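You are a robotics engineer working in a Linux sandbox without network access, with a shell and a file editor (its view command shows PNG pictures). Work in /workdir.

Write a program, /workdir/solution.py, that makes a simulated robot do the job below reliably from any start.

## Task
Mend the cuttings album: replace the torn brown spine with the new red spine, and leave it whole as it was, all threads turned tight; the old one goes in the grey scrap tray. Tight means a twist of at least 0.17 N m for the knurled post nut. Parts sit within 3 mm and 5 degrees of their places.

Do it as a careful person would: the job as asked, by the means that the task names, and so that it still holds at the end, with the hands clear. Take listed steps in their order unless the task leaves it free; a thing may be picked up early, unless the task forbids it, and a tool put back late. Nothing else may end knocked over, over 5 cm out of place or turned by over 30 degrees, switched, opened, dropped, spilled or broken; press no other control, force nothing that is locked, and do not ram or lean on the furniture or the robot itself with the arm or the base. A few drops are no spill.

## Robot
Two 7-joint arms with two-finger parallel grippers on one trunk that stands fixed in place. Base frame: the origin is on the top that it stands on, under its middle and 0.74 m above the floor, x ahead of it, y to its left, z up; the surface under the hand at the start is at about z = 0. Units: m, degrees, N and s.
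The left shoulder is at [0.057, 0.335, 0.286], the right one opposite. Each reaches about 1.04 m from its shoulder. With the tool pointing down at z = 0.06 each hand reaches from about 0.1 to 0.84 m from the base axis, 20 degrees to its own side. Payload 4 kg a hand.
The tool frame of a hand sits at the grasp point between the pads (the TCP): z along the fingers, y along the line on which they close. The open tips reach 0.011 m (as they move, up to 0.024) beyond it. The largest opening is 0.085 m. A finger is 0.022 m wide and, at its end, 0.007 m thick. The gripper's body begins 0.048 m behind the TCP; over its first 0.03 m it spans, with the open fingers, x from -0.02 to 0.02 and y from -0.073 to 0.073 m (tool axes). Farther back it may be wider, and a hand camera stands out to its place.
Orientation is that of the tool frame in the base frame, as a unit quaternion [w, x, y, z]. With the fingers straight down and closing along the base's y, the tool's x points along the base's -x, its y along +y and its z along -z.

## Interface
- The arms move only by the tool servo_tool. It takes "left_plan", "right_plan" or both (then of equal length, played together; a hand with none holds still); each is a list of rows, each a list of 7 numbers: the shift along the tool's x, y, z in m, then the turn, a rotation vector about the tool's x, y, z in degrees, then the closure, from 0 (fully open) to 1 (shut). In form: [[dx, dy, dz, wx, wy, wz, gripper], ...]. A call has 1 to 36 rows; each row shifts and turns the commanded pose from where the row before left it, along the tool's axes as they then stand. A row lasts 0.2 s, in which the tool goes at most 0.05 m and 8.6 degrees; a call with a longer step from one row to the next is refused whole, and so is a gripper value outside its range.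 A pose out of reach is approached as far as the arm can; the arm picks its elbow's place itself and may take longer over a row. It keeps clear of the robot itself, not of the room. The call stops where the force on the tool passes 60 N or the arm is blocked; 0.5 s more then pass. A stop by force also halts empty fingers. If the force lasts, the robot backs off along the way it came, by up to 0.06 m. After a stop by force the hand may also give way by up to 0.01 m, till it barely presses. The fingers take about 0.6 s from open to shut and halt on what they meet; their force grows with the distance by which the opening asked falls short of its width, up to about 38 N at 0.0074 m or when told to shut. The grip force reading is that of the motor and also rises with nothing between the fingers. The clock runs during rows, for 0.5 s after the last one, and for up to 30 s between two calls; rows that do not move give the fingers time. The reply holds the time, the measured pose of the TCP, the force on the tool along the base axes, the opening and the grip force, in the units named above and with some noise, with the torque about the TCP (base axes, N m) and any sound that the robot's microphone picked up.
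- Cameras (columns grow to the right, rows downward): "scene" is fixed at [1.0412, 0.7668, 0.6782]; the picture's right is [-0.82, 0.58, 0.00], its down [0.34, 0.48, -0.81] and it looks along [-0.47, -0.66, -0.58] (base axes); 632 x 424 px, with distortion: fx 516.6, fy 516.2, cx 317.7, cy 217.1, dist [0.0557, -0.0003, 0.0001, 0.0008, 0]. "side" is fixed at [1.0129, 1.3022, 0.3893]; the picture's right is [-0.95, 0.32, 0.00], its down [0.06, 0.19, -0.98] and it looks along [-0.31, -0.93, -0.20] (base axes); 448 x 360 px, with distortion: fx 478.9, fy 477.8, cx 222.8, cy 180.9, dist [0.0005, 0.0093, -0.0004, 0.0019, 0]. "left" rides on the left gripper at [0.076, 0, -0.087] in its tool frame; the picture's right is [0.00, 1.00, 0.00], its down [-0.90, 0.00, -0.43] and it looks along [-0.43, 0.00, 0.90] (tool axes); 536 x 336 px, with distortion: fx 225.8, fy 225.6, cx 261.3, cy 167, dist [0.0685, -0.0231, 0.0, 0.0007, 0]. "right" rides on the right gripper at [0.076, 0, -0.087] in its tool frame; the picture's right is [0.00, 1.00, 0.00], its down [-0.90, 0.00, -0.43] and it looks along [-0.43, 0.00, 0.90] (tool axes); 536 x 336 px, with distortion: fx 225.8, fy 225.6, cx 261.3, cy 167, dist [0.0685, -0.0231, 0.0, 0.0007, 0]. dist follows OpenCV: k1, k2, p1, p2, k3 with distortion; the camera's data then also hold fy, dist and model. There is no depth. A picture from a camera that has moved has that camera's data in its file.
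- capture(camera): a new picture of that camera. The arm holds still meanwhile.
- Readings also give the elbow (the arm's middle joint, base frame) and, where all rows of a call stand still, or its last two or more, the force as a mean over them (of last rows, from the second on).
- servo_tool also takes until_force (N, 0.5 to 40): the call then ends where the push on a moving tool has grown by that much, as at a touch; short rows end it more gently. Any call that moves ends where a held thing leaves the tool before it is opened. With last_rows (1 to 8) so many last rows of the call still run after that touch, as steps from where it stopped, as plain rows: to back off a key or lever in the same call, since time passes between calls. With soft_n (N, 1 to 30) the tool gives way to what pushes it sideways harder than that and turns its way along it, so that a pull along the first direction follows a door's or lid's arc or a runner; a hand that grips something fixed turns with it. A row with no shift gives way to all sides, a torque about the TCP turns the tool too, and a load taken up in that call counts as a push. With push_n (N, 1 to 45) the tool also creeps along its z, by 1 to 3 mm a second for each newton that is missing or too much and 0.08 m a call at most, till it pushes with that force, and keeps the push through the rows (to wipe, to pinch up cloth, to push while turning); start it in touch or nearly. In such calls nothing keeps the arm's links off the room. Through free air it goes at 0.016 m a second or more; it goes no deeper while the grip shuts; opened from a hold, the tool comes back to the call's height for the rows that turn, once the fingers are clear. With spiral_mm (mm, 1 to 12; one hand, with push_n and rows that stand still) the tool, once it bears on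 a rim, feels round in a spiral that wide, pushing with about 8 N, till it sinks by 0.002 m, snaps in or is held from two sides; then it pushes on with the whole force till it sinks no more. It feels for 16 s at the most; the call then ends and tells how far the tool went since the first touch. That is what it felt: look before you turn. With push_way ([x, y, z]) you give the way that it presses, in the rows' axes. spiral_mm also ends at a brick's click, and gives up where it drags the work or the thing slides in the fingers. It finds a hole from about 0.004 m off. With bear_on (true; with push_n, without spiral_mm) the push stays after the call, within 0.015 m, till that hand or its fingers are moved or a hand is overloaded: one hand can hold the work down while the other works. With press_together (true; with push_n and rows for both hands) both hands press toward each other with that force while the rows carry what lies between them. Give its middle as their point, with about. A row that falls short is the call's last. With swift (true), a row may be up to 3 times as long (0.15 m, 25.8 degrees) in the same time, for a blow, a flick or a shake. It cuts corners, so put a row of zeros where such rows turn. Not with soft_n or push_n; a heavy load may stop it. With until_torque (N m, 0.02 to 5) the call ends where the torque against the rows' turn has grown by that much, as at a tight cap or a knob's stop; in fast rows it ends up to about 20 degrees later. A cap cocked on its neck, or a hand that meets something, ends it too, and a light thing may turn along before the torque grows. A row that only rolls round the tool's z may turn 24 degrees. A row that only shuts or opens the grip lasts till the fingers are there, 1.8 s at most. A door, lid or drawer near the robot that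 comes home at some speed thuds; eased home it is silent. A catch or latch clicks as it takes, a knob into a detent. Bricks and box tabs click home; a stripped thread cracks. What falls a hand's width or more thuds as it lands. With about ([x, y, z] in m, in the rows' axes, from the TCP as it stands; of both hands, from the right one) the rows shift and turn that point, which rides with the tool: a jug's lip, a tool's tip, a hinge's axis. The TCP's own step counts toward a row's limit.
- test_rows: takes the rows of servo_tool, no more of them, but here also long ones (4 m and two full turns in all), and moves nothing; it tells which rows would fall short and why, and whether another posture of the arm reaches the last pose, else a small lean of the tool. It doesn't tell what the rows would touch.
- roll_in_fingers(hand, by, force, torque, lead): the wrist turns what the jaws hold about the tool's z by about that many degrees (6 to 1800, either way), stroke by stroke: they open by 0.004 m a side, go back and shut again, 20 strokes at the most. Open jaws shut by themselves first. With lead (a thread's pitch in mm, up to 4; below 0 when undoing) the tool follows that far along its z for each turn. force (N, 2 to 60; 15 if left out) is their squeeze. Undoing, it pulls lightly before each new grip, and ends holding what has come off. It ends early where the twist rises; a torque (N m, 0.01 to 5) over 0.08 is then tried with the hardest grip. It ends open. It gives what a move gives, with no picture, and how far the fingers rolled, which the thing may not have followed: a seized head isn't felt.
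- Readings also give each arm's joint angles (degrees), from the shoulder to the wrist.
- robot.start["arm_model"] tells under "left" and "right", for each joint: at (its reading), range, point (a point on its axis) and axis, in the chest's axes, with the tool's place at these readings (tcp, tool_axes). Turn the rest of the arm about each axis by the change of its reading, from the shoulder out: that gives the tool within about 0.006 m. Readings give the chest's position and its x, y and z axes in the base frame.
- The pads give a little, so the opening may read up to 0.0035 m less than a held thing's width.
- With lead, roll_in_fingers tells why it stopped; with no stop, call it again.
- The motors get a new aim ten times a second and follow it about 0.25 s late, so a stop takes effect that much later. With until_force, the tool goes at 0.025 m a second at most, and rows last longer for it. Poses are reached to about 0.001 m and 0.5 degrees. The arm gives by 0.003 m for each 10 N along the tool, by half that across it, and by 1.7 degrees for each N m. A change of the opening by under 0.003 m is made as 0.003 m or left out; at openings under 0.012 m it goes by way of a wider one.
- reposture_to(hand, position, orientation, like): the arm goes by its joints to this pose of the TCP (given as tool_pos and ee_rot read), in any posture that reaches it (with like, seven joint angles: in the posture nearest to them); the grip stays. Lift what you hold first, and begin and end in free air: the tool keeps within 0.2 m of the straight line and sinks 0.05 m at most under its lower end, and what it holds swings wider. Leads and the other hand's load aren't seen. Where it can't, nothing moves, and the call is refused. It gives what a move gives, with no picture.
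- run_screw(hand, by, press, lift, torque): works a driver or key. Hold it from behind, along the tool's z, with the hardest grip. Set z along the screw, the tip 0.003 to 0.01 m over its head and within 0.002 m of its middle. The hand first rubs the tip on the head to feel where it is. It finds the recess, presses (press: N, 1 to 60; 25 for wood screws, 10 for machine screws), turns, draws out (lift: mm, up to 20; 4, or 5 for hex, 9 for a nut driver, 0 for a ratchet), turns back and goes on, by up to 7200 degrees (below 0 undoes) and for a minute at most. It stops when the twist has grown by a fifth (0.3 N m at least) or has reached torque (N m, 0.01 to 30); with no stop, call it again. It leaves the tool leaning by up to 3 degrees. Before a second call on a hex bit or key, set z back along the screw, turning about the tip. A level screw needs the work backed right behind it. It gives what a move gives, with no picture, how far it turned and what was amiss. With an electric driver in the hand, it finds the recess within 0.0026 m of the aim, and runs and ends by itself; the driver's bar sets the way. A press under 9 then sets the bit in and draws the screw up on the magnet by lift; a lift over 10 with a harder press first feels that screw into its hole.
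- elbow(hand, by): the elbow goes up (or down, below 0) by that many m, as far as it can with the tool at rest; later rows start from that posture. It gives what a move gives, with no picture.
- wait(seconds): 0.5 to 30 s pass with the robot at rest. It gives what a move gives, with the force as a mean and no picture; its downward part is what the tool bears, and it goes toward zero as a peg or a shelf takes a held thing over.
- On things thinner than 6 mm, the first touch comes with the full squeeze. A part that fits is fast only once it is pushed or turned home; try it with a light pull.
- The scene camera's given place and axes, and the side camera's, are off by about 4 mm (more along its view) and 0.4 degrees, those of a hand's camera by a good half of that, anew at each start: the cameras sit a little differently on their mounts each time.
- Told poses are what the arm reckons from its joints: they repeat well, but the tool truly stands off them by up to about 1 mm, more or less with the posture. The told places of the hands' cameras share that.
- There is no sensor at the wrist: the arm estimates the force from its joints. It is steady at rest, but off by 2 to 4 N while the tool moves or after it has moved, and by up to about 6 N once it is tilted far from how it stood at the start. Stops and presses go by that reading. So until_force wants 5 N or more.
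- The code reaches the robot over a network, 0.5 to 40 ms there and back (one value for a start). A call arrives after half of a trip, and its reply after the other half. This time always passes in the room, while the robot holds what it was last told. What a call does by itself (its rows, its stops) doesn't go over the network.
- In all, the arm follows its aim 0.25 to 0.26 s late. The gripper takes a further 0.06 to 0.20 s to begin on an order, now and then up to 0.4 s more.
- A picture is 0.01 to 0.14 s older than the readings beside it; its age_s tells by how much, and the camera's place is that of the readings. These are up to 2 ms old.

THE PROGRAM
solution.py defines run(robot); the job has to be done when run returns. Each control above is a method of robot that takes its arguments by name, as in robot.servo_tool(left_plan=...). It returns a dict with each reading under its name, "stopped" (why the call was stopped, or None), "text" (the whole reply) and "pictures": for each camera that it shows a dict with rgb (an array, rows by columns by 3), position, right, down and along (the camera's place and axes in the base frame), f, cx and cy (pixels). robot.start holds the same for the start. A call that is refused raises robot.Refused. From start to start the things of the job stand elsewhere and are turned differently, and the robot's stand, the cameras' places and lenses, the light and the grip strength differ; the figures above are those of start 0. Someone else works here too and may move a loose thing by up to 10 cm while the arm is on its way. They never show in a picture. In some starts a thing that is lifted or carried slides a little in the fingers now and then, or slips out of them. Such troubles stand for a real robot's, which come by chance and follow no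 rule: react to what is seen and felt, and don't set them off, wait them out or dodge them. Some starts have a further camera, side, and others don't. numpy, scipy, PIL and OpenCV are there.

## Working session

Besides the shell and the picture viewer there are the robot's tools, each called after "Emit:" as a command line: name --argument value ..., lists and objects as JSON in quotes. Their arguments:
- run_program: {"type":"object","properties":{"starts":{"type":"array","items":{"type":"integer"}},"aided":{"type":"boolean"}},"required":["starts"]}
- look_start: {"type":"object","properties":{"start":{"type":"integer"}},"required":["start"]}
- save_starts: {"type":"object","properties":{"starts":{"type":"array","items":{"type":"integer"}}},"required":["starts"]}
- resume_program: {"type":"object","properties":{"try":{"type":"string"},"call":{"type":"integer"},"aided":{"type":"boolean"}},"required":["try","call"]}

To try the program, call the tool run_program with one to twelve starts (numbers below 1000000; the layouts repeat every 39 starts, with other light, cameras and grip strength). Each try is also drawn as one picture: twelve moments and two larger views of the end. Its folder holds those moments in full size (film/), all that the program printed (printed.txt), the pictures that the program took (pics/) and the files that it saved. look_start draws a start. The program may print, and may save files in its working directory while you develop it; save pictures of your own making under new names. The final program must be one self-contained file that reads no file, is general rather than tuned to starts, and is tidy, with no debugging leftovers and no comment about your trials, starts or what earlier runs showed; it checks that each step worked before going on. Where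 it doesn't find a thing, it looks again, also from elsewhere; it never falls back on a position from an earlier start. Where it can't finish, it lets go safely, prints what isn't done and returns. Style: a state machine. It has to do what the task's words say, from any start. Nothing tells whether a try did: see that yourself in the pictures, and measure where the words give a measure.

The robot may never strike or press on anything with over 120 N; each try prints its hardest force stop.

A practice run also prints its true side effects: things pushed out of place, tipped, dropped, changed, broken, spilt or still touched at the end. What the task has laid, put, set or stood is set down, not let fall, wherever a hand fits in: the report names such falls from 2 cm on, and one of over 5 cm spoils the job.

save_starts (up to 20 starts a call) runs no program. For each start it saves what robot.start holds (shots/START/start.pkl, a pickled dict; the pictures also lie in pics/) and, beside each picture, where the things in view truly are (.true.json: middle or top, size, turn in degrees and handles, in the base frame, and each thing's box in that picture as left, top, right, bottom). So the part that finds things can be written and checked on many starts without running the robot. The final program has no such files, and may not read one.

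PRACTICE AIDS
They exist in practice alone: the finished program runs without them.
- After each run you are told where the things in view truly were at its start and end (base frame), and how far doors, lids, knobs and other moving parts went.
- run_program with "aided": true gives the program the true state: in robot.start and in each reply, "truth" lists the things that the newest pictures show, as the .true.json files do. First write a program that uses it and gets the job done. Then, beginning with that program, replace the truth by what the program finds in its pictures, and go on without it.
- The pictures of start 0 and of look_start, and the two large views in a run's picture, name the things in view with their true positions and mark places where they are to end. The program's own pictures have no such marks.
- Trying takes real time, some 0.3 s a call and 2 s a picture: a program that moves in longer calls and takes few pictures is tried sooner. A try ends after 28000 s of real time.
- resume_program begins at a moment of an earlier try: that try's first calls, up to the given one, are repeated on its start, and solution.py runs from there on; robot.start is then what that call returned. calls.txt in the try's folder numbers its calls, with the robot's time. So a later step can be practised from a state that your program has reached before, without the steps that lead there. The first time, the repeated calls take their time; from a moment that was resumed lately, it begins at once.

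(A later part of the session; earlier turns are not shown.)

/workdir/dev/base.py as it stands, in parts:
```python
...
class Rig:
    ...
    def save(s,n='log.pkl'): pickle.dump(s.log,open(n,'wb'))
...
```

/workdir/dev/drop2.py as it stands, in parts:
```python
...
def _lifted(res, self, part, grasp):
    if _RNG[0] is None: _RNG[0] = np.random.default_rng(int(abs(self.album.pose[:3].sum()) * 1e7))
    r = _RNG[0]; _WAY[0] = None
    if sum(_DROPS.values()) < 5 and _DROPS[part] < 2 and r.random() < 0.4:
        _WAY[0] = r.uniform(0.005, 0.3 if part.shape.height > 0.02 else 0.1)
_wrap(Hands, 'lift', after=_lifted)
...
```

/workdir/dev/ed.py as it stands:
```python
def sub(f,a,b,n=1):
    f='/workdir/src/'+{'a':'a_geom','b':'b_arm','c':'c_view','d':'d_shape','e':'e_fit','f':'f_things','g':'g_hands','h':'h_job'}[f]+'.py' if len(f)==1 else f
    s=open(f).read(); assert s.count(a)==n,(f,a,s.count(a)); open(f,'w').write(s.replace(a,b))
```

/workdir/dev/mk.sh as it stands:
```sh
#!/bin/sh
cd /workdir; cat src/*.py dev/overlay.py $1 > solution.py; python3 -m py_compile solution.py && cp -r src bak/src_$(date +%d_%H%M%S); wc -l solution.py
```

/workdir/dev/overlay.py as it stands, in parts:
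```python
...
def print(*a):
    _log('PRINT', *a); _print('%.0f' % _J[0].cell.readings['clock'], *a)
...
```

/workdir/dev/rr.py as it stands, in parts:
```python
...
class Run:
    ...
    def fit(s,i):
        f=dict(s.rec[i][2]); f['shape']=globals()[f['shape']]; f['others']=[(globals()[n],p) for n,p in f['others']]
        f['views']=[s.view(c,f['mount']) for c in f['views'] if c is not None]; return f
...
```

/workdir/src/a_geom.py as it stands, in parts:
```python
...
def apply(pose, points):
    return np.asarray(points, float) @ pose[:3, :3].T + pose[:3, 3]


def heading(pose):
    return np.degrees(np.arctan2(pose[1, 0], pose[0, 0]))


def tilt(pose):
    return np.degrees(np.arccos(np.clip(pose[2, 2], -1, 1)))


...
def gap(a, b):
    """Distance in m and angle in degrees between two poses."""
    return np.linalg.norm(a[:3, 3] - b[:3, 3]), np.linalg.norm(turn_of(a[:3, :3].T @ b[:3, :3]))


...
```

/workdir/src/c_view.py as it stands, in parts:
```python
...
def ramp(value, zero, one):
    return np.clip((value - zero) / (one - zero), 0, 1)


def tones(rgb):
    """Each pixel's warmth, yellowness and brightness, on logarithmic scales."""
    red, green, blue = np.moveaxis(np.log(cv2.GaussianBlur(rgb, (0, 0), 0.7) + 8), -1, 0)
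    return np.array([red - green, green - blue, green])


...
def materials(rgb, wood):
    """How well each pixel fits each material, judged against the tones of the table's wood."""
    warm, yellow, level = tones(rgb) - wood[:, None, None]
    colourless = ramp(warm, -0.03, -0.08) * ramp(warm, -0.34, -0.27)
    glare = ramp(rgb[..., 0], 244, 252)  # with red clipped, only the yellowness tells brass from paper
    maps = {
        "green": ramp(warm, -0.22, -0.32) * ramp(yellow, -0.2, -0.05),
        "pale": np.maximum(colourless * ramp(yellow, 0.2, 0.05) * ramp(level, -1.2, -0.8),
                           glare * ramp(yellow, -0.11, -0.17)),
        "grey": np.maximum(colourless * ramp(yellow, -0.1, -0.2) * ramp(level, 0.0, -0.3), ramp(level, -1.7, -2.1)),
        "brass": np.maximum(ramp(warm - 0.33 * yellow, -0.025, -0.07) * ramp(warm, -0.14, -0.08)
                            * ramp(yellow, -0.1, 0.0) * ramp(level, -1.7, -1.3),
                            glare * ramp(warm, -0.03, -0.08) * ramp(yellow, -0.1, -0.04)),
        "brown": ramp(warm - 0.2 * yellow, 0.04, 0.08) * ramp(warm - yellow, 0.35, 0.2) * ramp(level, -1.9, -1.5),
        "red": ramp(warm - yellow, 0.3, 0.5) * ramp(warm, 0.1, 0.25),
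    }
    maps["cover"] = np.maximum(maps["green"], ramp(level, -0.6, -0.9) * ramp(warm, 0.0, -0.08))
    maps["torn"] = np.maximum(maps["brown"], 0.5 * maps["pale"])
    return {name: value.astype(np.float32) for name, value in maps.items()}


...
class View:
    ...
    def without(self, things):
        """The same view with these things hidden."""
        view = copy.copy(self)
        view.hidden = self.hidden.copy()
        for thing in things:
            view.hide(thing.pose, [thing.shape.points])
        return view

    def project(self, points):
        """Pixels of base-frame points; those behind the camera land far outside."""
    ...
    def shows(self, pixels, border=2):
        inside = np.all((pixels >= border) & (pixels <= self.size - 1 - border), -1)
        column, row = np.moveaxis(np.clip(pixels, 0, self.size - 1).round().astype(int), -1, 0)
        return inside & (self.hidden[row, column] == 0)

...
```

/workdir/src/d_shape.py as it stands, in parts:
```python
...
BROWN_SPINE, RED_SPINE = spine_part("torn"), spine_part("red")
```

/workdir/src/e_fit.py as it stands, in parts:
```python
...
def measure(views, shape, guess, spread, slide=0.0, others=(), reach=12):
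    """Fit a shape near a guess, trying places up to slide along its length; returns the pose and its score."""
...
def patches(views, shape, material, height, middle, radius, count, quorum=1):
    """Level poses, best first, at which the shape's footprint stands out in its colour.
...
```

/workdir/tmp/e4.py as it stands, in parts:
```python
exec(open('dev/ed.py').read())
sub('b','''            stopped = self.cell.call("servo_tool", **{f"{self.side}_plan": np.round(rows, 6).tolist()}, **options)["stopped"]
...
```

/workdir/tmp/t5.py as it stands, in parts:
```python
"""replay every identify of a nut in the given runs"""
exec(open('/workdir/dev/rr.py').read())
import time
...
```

```bash
cd /workdir && cat dev/rr.py | head -50; grep -a '#331 ' runs/055_start3027/log.txt | awk '{print $3,$6}' | sort -k2,2nr | head -4; grep -a '#331 ' runs/055_start3027/log.txt | wc -l; ls runs/055_start3027/pics | sed -n '1,3p'
```

```text
"""helpers to replay the recorded views and fits of a run"""
exec(open('/workdir/dev/v1.py').read())
import json,re
class Run:
    def __init__(s,name):
        s.dir=glob.glob(f'/workdir/runs/{name}*')[0]; s.rec=pickle.load(open(s.dir+'/rec.pkl','rb'))
        s.v={c:d for k,c,d in s.rec if k=='view'}
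        s.files={}; s.wood={side:wood_tone(np.array(Image.open(min(glob.glob(f'{s.dir}/pics/*_{side}.png'),key=lambda f:int(os.path.basename(f).split('_')[0]))).convert('RGB'),np.float32)) for side in('left','right')}
        for side in('left','right'):
            fs=sorted(glob.glob(f'{s.dir}/pics/*_{side}.png'),key=lambda f:int(os.path.basename(f).split('_')[0]))[1:]
            cs=[c for c,d in s.v.items() if d['side']==side]
            s.files.update(zip(cs,fs))
    def view(s,c,mount=None):
        d=s.v[c]; T=d['told']
        p=dict(rgb=np.array(Image.open(s.files[c]).convert('RGB')),right=T[:3,0],down=T[:3,1],along=T[:3,2],position=T[:3,3],f=d['focal'][0],fy=d['focal'][1],cx=d['centre'][0]+.5,cy=d['centre'][1]+.5,dist=d['dist'])
        v=View(p,d['mount'] if mount is None else mount,s.wood[d['side']]); v.tool=d['tool']; v.opening=d['opening']; v.n=c
        return v.hide(d['tool'],finger_hulls(d['opening']))
    def fit(s,i):
        f=dict(s.rec[i][2]); f['shape']=globals()[f['shape']]; f['others']=[(globals()[n],p) for n,p in f['others']]
        f['views']=[s.view(c,f['mount']) for c in f['views'] if c is not None]; return f
    def show(s,i,k=2,pose=None):
        f=s.fit(i); return [draw(v,[(f['shape'],f['pose'] if pose is None else pose,f['others'])],k) for v in f['views']]
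    def redo(s,i,**kw):
        f=s.fit(i); f.update(kw); return measure(f['views'],f['shape'],f['guess'],f['spread'],f['slide']*(f['shape'] is not NUT),f['others'],f['reach'])
fit132 0.49
fit136 0.47
fit167 0.39
fit137 0.36
44
000_left.json
000_left.png
000_right.json
```

```bash
cd /workdir && cat > tmp/t7.py <<'E'
exec(open('/workdir/dev/rr.py').read())
R=Run('055_start3027')
f=R.fit(132); vs=f['views']
rows=[]
for v in vs:
    m=(np.dstack([v.materials['brown']]*3)*255).astype(np.uint8)
    rows.append(np.hstack([v.rgb.astype(np.uint8),m]))
Image.fromarray(np.vstack(rows)).save('tmp/o.png')
for fl in (0,.032):
  print([ (np.round(p[:3,3],3),round(heading(p))) for p in patches(vs,BROWN_SPINE,'brown',fl+.028,np.array([.5088,-.1016]),.16,4)])
E
python tmp/t7.py
```

```text
[(array([ 0.452, -0.086,  0.028]), 90)]
[(array([ 0.462, -0.108,  0.06 ]), 90)]
```

View /workdir/tmp/o.png

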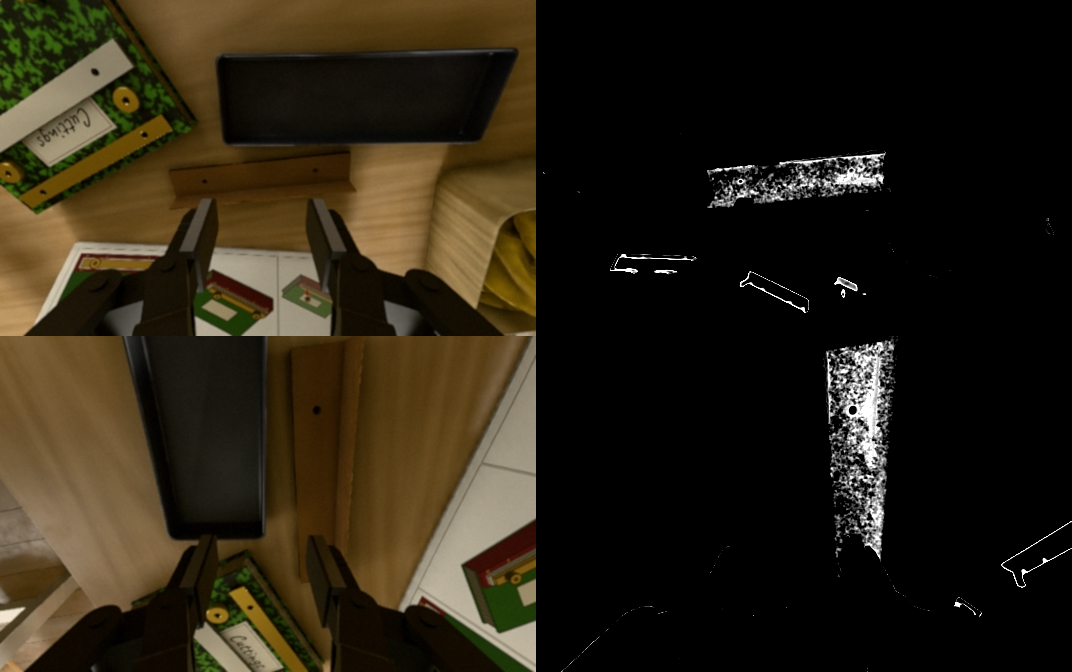

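```bash
cd /workdir && cat > tmp/t8.py <<'E'
exec(open('/workdir/dev/rr.py').read())
out=[]
for d in sorted(glob.glob('runs/0[3-5]*_start*')):
    name=os.path.basename(d)
    try: R=Run(name)
    except Exception as e: continue
    idx=[i for i,(k,c,f) in enumerate(R.rec) if k=='fit' and f['shape']=='BROWN_SPINE' and f['score']>.8 and None not in f['views']]
    if not idx: continue
    res=[];woods=[]
    for i in idx[:1]+idx[-2:]:
        try: f=R.fit(i)
        except Exception: continue
        v=f['views'][0]; w,y,l=tones(v.rgb)-v.wood[:,None,None]; q=w-0.2*y
        pts=apply(f['pose'],[(x,yy,-0.004) for x in np.linspace(-.11,.11,45) for yy in (-.01,0,.01)])
        px=v.project(pts); ok=v.shows(px); px=px[ok].round().astype(int)
        if len(px)<10: continue
        val=q[px[:,1],px[:,0]]; val=val[val>0]
        if len(val)>8: res.append(np.median(val))
        wood=(np.abs(w)<.12)&(np.abs(y)<.2)&(l>-1.5)&(v.hidden==0)&(q<0.2)
        hid=v.without([type('T',(),dict(pose=f['pose'],shape=BROWN_SPINE))]).hidden==0
        woods.append(np.percentile(q[wood&hid],[50,97]))
    if res: out.append((min(res),name,np.max(woods,0)))
out.sort(key=lambda e:e[0])
for e in out[:10]: print('%.3f'%e[0],e[1],np.round(e[2],3))
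print(len(out),'spine pct',np.round(np.percentile([e[0] for e in out],[0,5,25,50,100]),3))
print('wood med pct',np.round(np.percentile([e[2][0] for e in out],[50,90,100]),3),'wood 97 pct',np.round(np.percentile([e[2][1] for e in out],[50,75,90,100]),3))
E
python tmp/t8.py
```

```text
0.031 042_start233 [0.01  0.043]
0.057 055_start3027 [0.006 0.018]
0.061 047_start2020 [0.003 0.023]
0.065 037_start230 [0.014 0.038]
0.070 043_start254 [0.005 0.032]
0.077 055_start3015 [0.01 0.03]
0.083 037_start221 [0.006 0.035]
0.083 030_start217 [-0.005  0.024]
0.086 037_start229 [-0.004  0.02 ]
0.088 041_start242 [0.019 0.051]
73 spine pct [0.031 0.068 0.105 0.112 0.131]
wood med pct [0.009 0.02  0.022] wood 97 pct [0.041 0.047 0.051 0.079]
```

```bash
cd /workdir && cat > tmp/t9.py <<'E'
exec(open('/workdir/dev/rr.py').read())
_m=materials
def variant(a,b):
    def m(rgb,wood):
        d=_m(rgb,wood); warm,yellow,level=tones(rgb)-wood[:,None,None]
        d['brown']=(ramp(warm-0.2*yellow,a,b)*ramp(warm-yellow,.35,.2)*ramp(level,-1.9,-1.5)).astype(np.float32)
        d['torn']=np.maximum(d['brown'],.5*d['pale']); return d
    return m
import sys
from multiprocessing import Pool
def job(d):
    global materials
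    name=os.path.basename(d); out=[]
    try: R=Run(name)
    except Exception: return out
    G=collections.defaultdict(list)
    for i,(k,c,f) in enumerate(R.rec):
        if k=='fit' and f['shape']=='BROWN_SPINE' and len(f['views'])==2 and None not in f['views']: G[c].append(i)
    for c,ids in G.items():
        ids=sorted(ids,key=lambda i:-R.rec[i][2]['score'])[:8]; line=f'{name} #{c}'
        for ab in ((.04,.08),(.035,.065),(.03,.06)):
            materials=variant(*ab); f=R.fit(ids[0]); vs=f['views']; rs=[]
            for i in ids:
                g=R.rec[i][2]; rs.append(measure(vs,BROWN_SPINE,g['guess'],g['spread'],g['slide'],f['others'],g['reach']))
            best=max(rs,key=lambda r:r[1]); oth=[s for p,s in rs if gap(p,best[0])[0]>.012 or gap(p,best[0])[1]>20]
            line+='  | %.2f %.2f r%4.0f'%(best[1],max(oth,default=0),tilt(best[0]))
        out.append(line)
    return out
with Pool(6) as p:
    for o in p.map(job,sorted(glob.glob('runs/0[3-5]*_start*'))):
        for l in o: print(l)
E
OMP_NUM_THREADS=1 timeout 550 python tmp/t9.py
```

```text
037_start221 #253  | 0.83 0.63 r   0  | 0.86 0.65 r   0  | 0.87 0.66 r   0
037_start229 #313  | 0.69 0.44 r  38  | 0.80 0.48 r  37  | 0.84 0.49 r  37
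041_start231 #495  | 0.98 0.00 r  33  | 0.98 0.00 r  33  | 0.99 0.00 r  33
041_start233 #379  | 0.93 0.43 r  32  | 0.78 0.44 r  31  | 0.94 0.45 r  32
041_start233 #437  | 0.96 0.48 r  36  | 0.97 0.45 r  36  | 0.97 0.45 r  36
041_start233 #448  | 0.97 0.49 r  33  | 0.97 0.49 r  33  | 0.97 0.50 r  34
041_start233 #498  | 0.97 0.57 r  33  | 0.98 0.56 r  33  | 0.98 0.56 r  33
041_start233 #548  | 0.97 0.68 r  34  | 0.97 0.68 r  34  | 0.98 0.68 r  34
041_start233 #599  | 0.98 0.53 r  33  | 0.98 0.53 r  33  | 0.98 0.53 r  33
041_start233 #648  | 0.98 0.59 r  33  | 0.98 0.60 r  33  | 0.98 0.60 r  33
041_start233 #699  | 0.97 0.55 r  33  | 0.98 0.55 r  33  | 0.98 0.55 r  33
041_start233 #791  | 0.97 0.11 r  33  | 0.98 0.11 r  33  | 0.98 0.11 r  33
041_start234 #267  | 0.91 0.51 r  29  | 0.93 0.52 r  29  | 0.94 0.53 r  29
041_start234 #317  | 0.93 0.69 r  30  | 0.94 0.70 r  30  | 0.94 0.70 r  30
041_start234 #366  | 0.92 0.10 r  35  | 0.93 0.30 r  35  | 0.91 0.35 r  35
041_start234 #442  | 0.97 0.51 r  33  | 0.98 0.00 r  32  | 0.98 0.51 r  32
041_start236 #277  | 0.96 0.51 r  33  | 0.97 0.52 r  33  | 0.97 0.52 r  33
041_start237 #321  | 0.92 0.00 r   1  | 0.92 0.00 r   1  | 0.93 0.00 r   1
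041_start237 #379  | 0.90 0.00 r   1  | 0.91 0.00 r   1  | 0.91 0.00 r   1
041_start237 #444  | 0.98 0.00 r  33  | 0.98 0.00 r  33  | 0.99 0.00 r  33
041_start238 #315  | 0.98 0.00 r  33  | 0.99 0.00 r  33  | 0.99 0.00 r  33
041_start239 #498  | 0.93 0.14 r  13  | 0.94 0.10 r  13  | 0.95 0.14 r  13
041_start239 #555  | 0.96 0.44 r  33  | 0.97 0.44 r  33  | 0.97 0.45 r  33
041_start239 #616  | 0.96 0.51 r  33  | 0.97 0.52 r  33  | 0.97 0.52 r  33
041_start239 #678  | 0.97 0.50 r  33  | 0.97 0.51 r  33  | 0.98 0.50 r  33
041_start241 #360  | 0.98 0.64 r 167  | 0.98 0.64 r 167  | 0.97 0.64 r 167
041_start241 #419  | 0.97 0.50 r 173  | 0.97 0.50 r 173  | 0.97 0.50 r 173
041_start242 #263  | 0.89 0.52 r  31  | 0.91 0.51 r  30  | 0.92 0.51 r  30
041_start242 #331  | 0.97 0.47 r  33  | 0.98 0.47 r  33  | 0.98 0.47 r  33
042_start233 #22  | 0.18 0.17 r   0  | 0.20 0.17 r   2  | 0.18 0.16 r   4
042_start233 #73  | 0.26 0.25 r  90  | 0.30 0.29 r  89  | 0.31 0.25 r  89
043_start243 #415  | 0.98 0.00 r  33  | 0.98 0.00 r  33  | 0.98 0.00 r  33
043_start244 #454  | 0.98 0.00 r  33  | 0.98 0.00 r  33  | 0.99 0.00 r  33
043_start245 #340  | 0.97 0.00 r  33  | 0.98 0.00 r  33  | 0.98 0.00 r  33
043_start247 #348  | 0.89 0.66 r  49  | 0.90 0.65 r  49  | 0.91 0.65 r  49
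043_start247 #430  | 0.96 0.70 r   6  | 0.98 0.66 r   6  | 0.98 0.66 r   6
043_start248 #266  | 0.92 0.22 r  12  | 0.93 0.19 r  12  | 0.43 0.19 r  12
043_start248 #328  | 0.94 0.51 r  30  | 0.95 0.52 r  30  | 0.96 0.52 r  30
043_start249 #303  | 0.89 0.75 r   1  | 0.90 0.75 r   1  | 0.90 0.75 r   1
043_start249 #369  | 0.96 0.00 r  33  | 0.97 0.00 r  33  | 0.97 0.00 r  33
043_start250 #395  | 0.96 0.46 r  36  | 0.97 0.48 r  36  | 0.97 0.48 r  36
043_start251 #294  | 0.98 0.44 r  33  | 0.99 0.00 r  33  | 0.99 0.00 r  33
043_start252 #387  | 0.96 0.60 r  35  | 0.97 0.60 r  35  | 0.97 0.61 r  35
043_start252 #437  | 0.94 0.38 r  32  | 0.73 0.39 r  26  | 0.94 0.39 r  32
043_start252 #478  | 0.95 0.41 r  34  | 0.97 0.41 r  34  | 0.98 0.41 r  34
043_start252 #526  | 0.96 0.00 r  33  | 0.97 0.00 r  33  | 0.97 0.00 r  33
047_start2020 #256  | 0.83 0.73 r   1  | 0.85 0.74 r   1  | 0.85 0.75 r   1
052_start2051 #266  | 0.93 0.42 r  39  | 0.94 0.44 r  39  | 0.94 0.46 r  39
055_start3000 #340  | 0.89 0.73 r  27  | 0.92 0.73 r  27  | 0.93 0.74 r  27
055_start3000 #396  | 0.90 0.52 r  33  | 0.93 0.50 r  33  | 0.94 0.50 r  33
055_start3009 #283  | 0.92 0.00 r  14  | 0.92 0.00 r  14  | 0.91 0.00 r  14
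055_start3009 #293  | 0.92 0.00 r  14  | 0.92 0.00 r  14  | 0.90 0.00 r  13
055_start3012 #381  | 0.93 0.69 r  49  | 0.93 0.71 r  49  | 0.93 0.71 r  49
055_start3015 #304  | 0.87 0.56 r  33  | 0.91 0.57 r  33  | 0.92 0.58 r  33
055_start3015 #315  | 0.88 0.52 r  34  | 0.92 0.53 r  34  | 0.93 0.52 r  34
055_start3018 #315  | 0.75 0.68 r 111  | 0.76 0.69 r 111  | 0.75 0.68 r 110
055_start3018 #325  | 0.90 0.71 r  73  | 0.90 0.72 r  73  | 0.90 0.72 r  73
055_start3018 #368  | 0.98 0.00 r  32  | 0.98 0.00 r  32  | 0.99 0.00 r  32
055_start3021 #432  | 0.96 0.53 r 178  | 0.95 0.53 r 178  | 0.94 0.53 r 178
055_start3021 #442  | 0.96 0.44 r 180  | 0.95 0.44 r 180  | 0.94 0.44 r 180
055_start3021 #496  | 0.92 0.48 r 179  | 0.90 0.49 r 179  | 0.90 0.48 r 179
055_start3024 #322  | 0.93 0.57 r  30  | 0.94 0.57 r  30  | 0.95 0.56 r  30
055_start3027 #331  | 0.49 0.47 r 179  | 0.63 0.44 r 179  | 0.71 0.43 r 179
055_start3027 #355  | 0.01 0.01 r   3  | 0.01 0.00 r   3  | 0.03 0.00 r   3
055_start3027 #363  | 0.41 0.40 r  12  | 0.50 0.50 r   8  | 0.57 0.42 r 174
055_start3027 #373  | 0.34 0.34 r 168  | 0.54 0.50 r  21  | 0.63 0.56 r  22
055_start3027 #381  | 0.36 0.32 r 178  | 0.50 0.40 r 177  | 0.57 0.40 r 177
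055_start3027 #392  | 0.75 0.68 r 178  | 0.85 0.77 r 178  | 0.88 0.80 r 178
055_start3027 #401  | 0.75 0.41 r 179  | 0.86 0.46 r 179  | 0.89 0.40 r 179
```

```bash
cd /workdir && cat > tmp/e1.py <<'E'
exec(open('dev/ed.py').read())
sub('c', 'ramp(warm - 0.2 * yellow, 0.04, 0.08)', 'ramp(warm - 0.2 * yellow, 0.03, 0.065)')
E
python tmp/e1.py; awk 'length>120{print FILENAME": "FNR}' src/*.py; sed -i 's/r.uniform(0.005, 0.3 if part.shape.height > 0.02 else 0.1)/r.uniform(0.02, 0.35 if part.shape.height > 0.02 else 0.12)/; s/r.random() < 0.4:/r.random() < (0.6 if part.shape.height > 0.02 else 0.42):/; s/sum(_DROPS.values()) < 5/sum(_DROPS.values()) < 7/' dev/drop2.py; sh dev/mk.sh dev/drop2.py
```

```text
1753 solution.py
```

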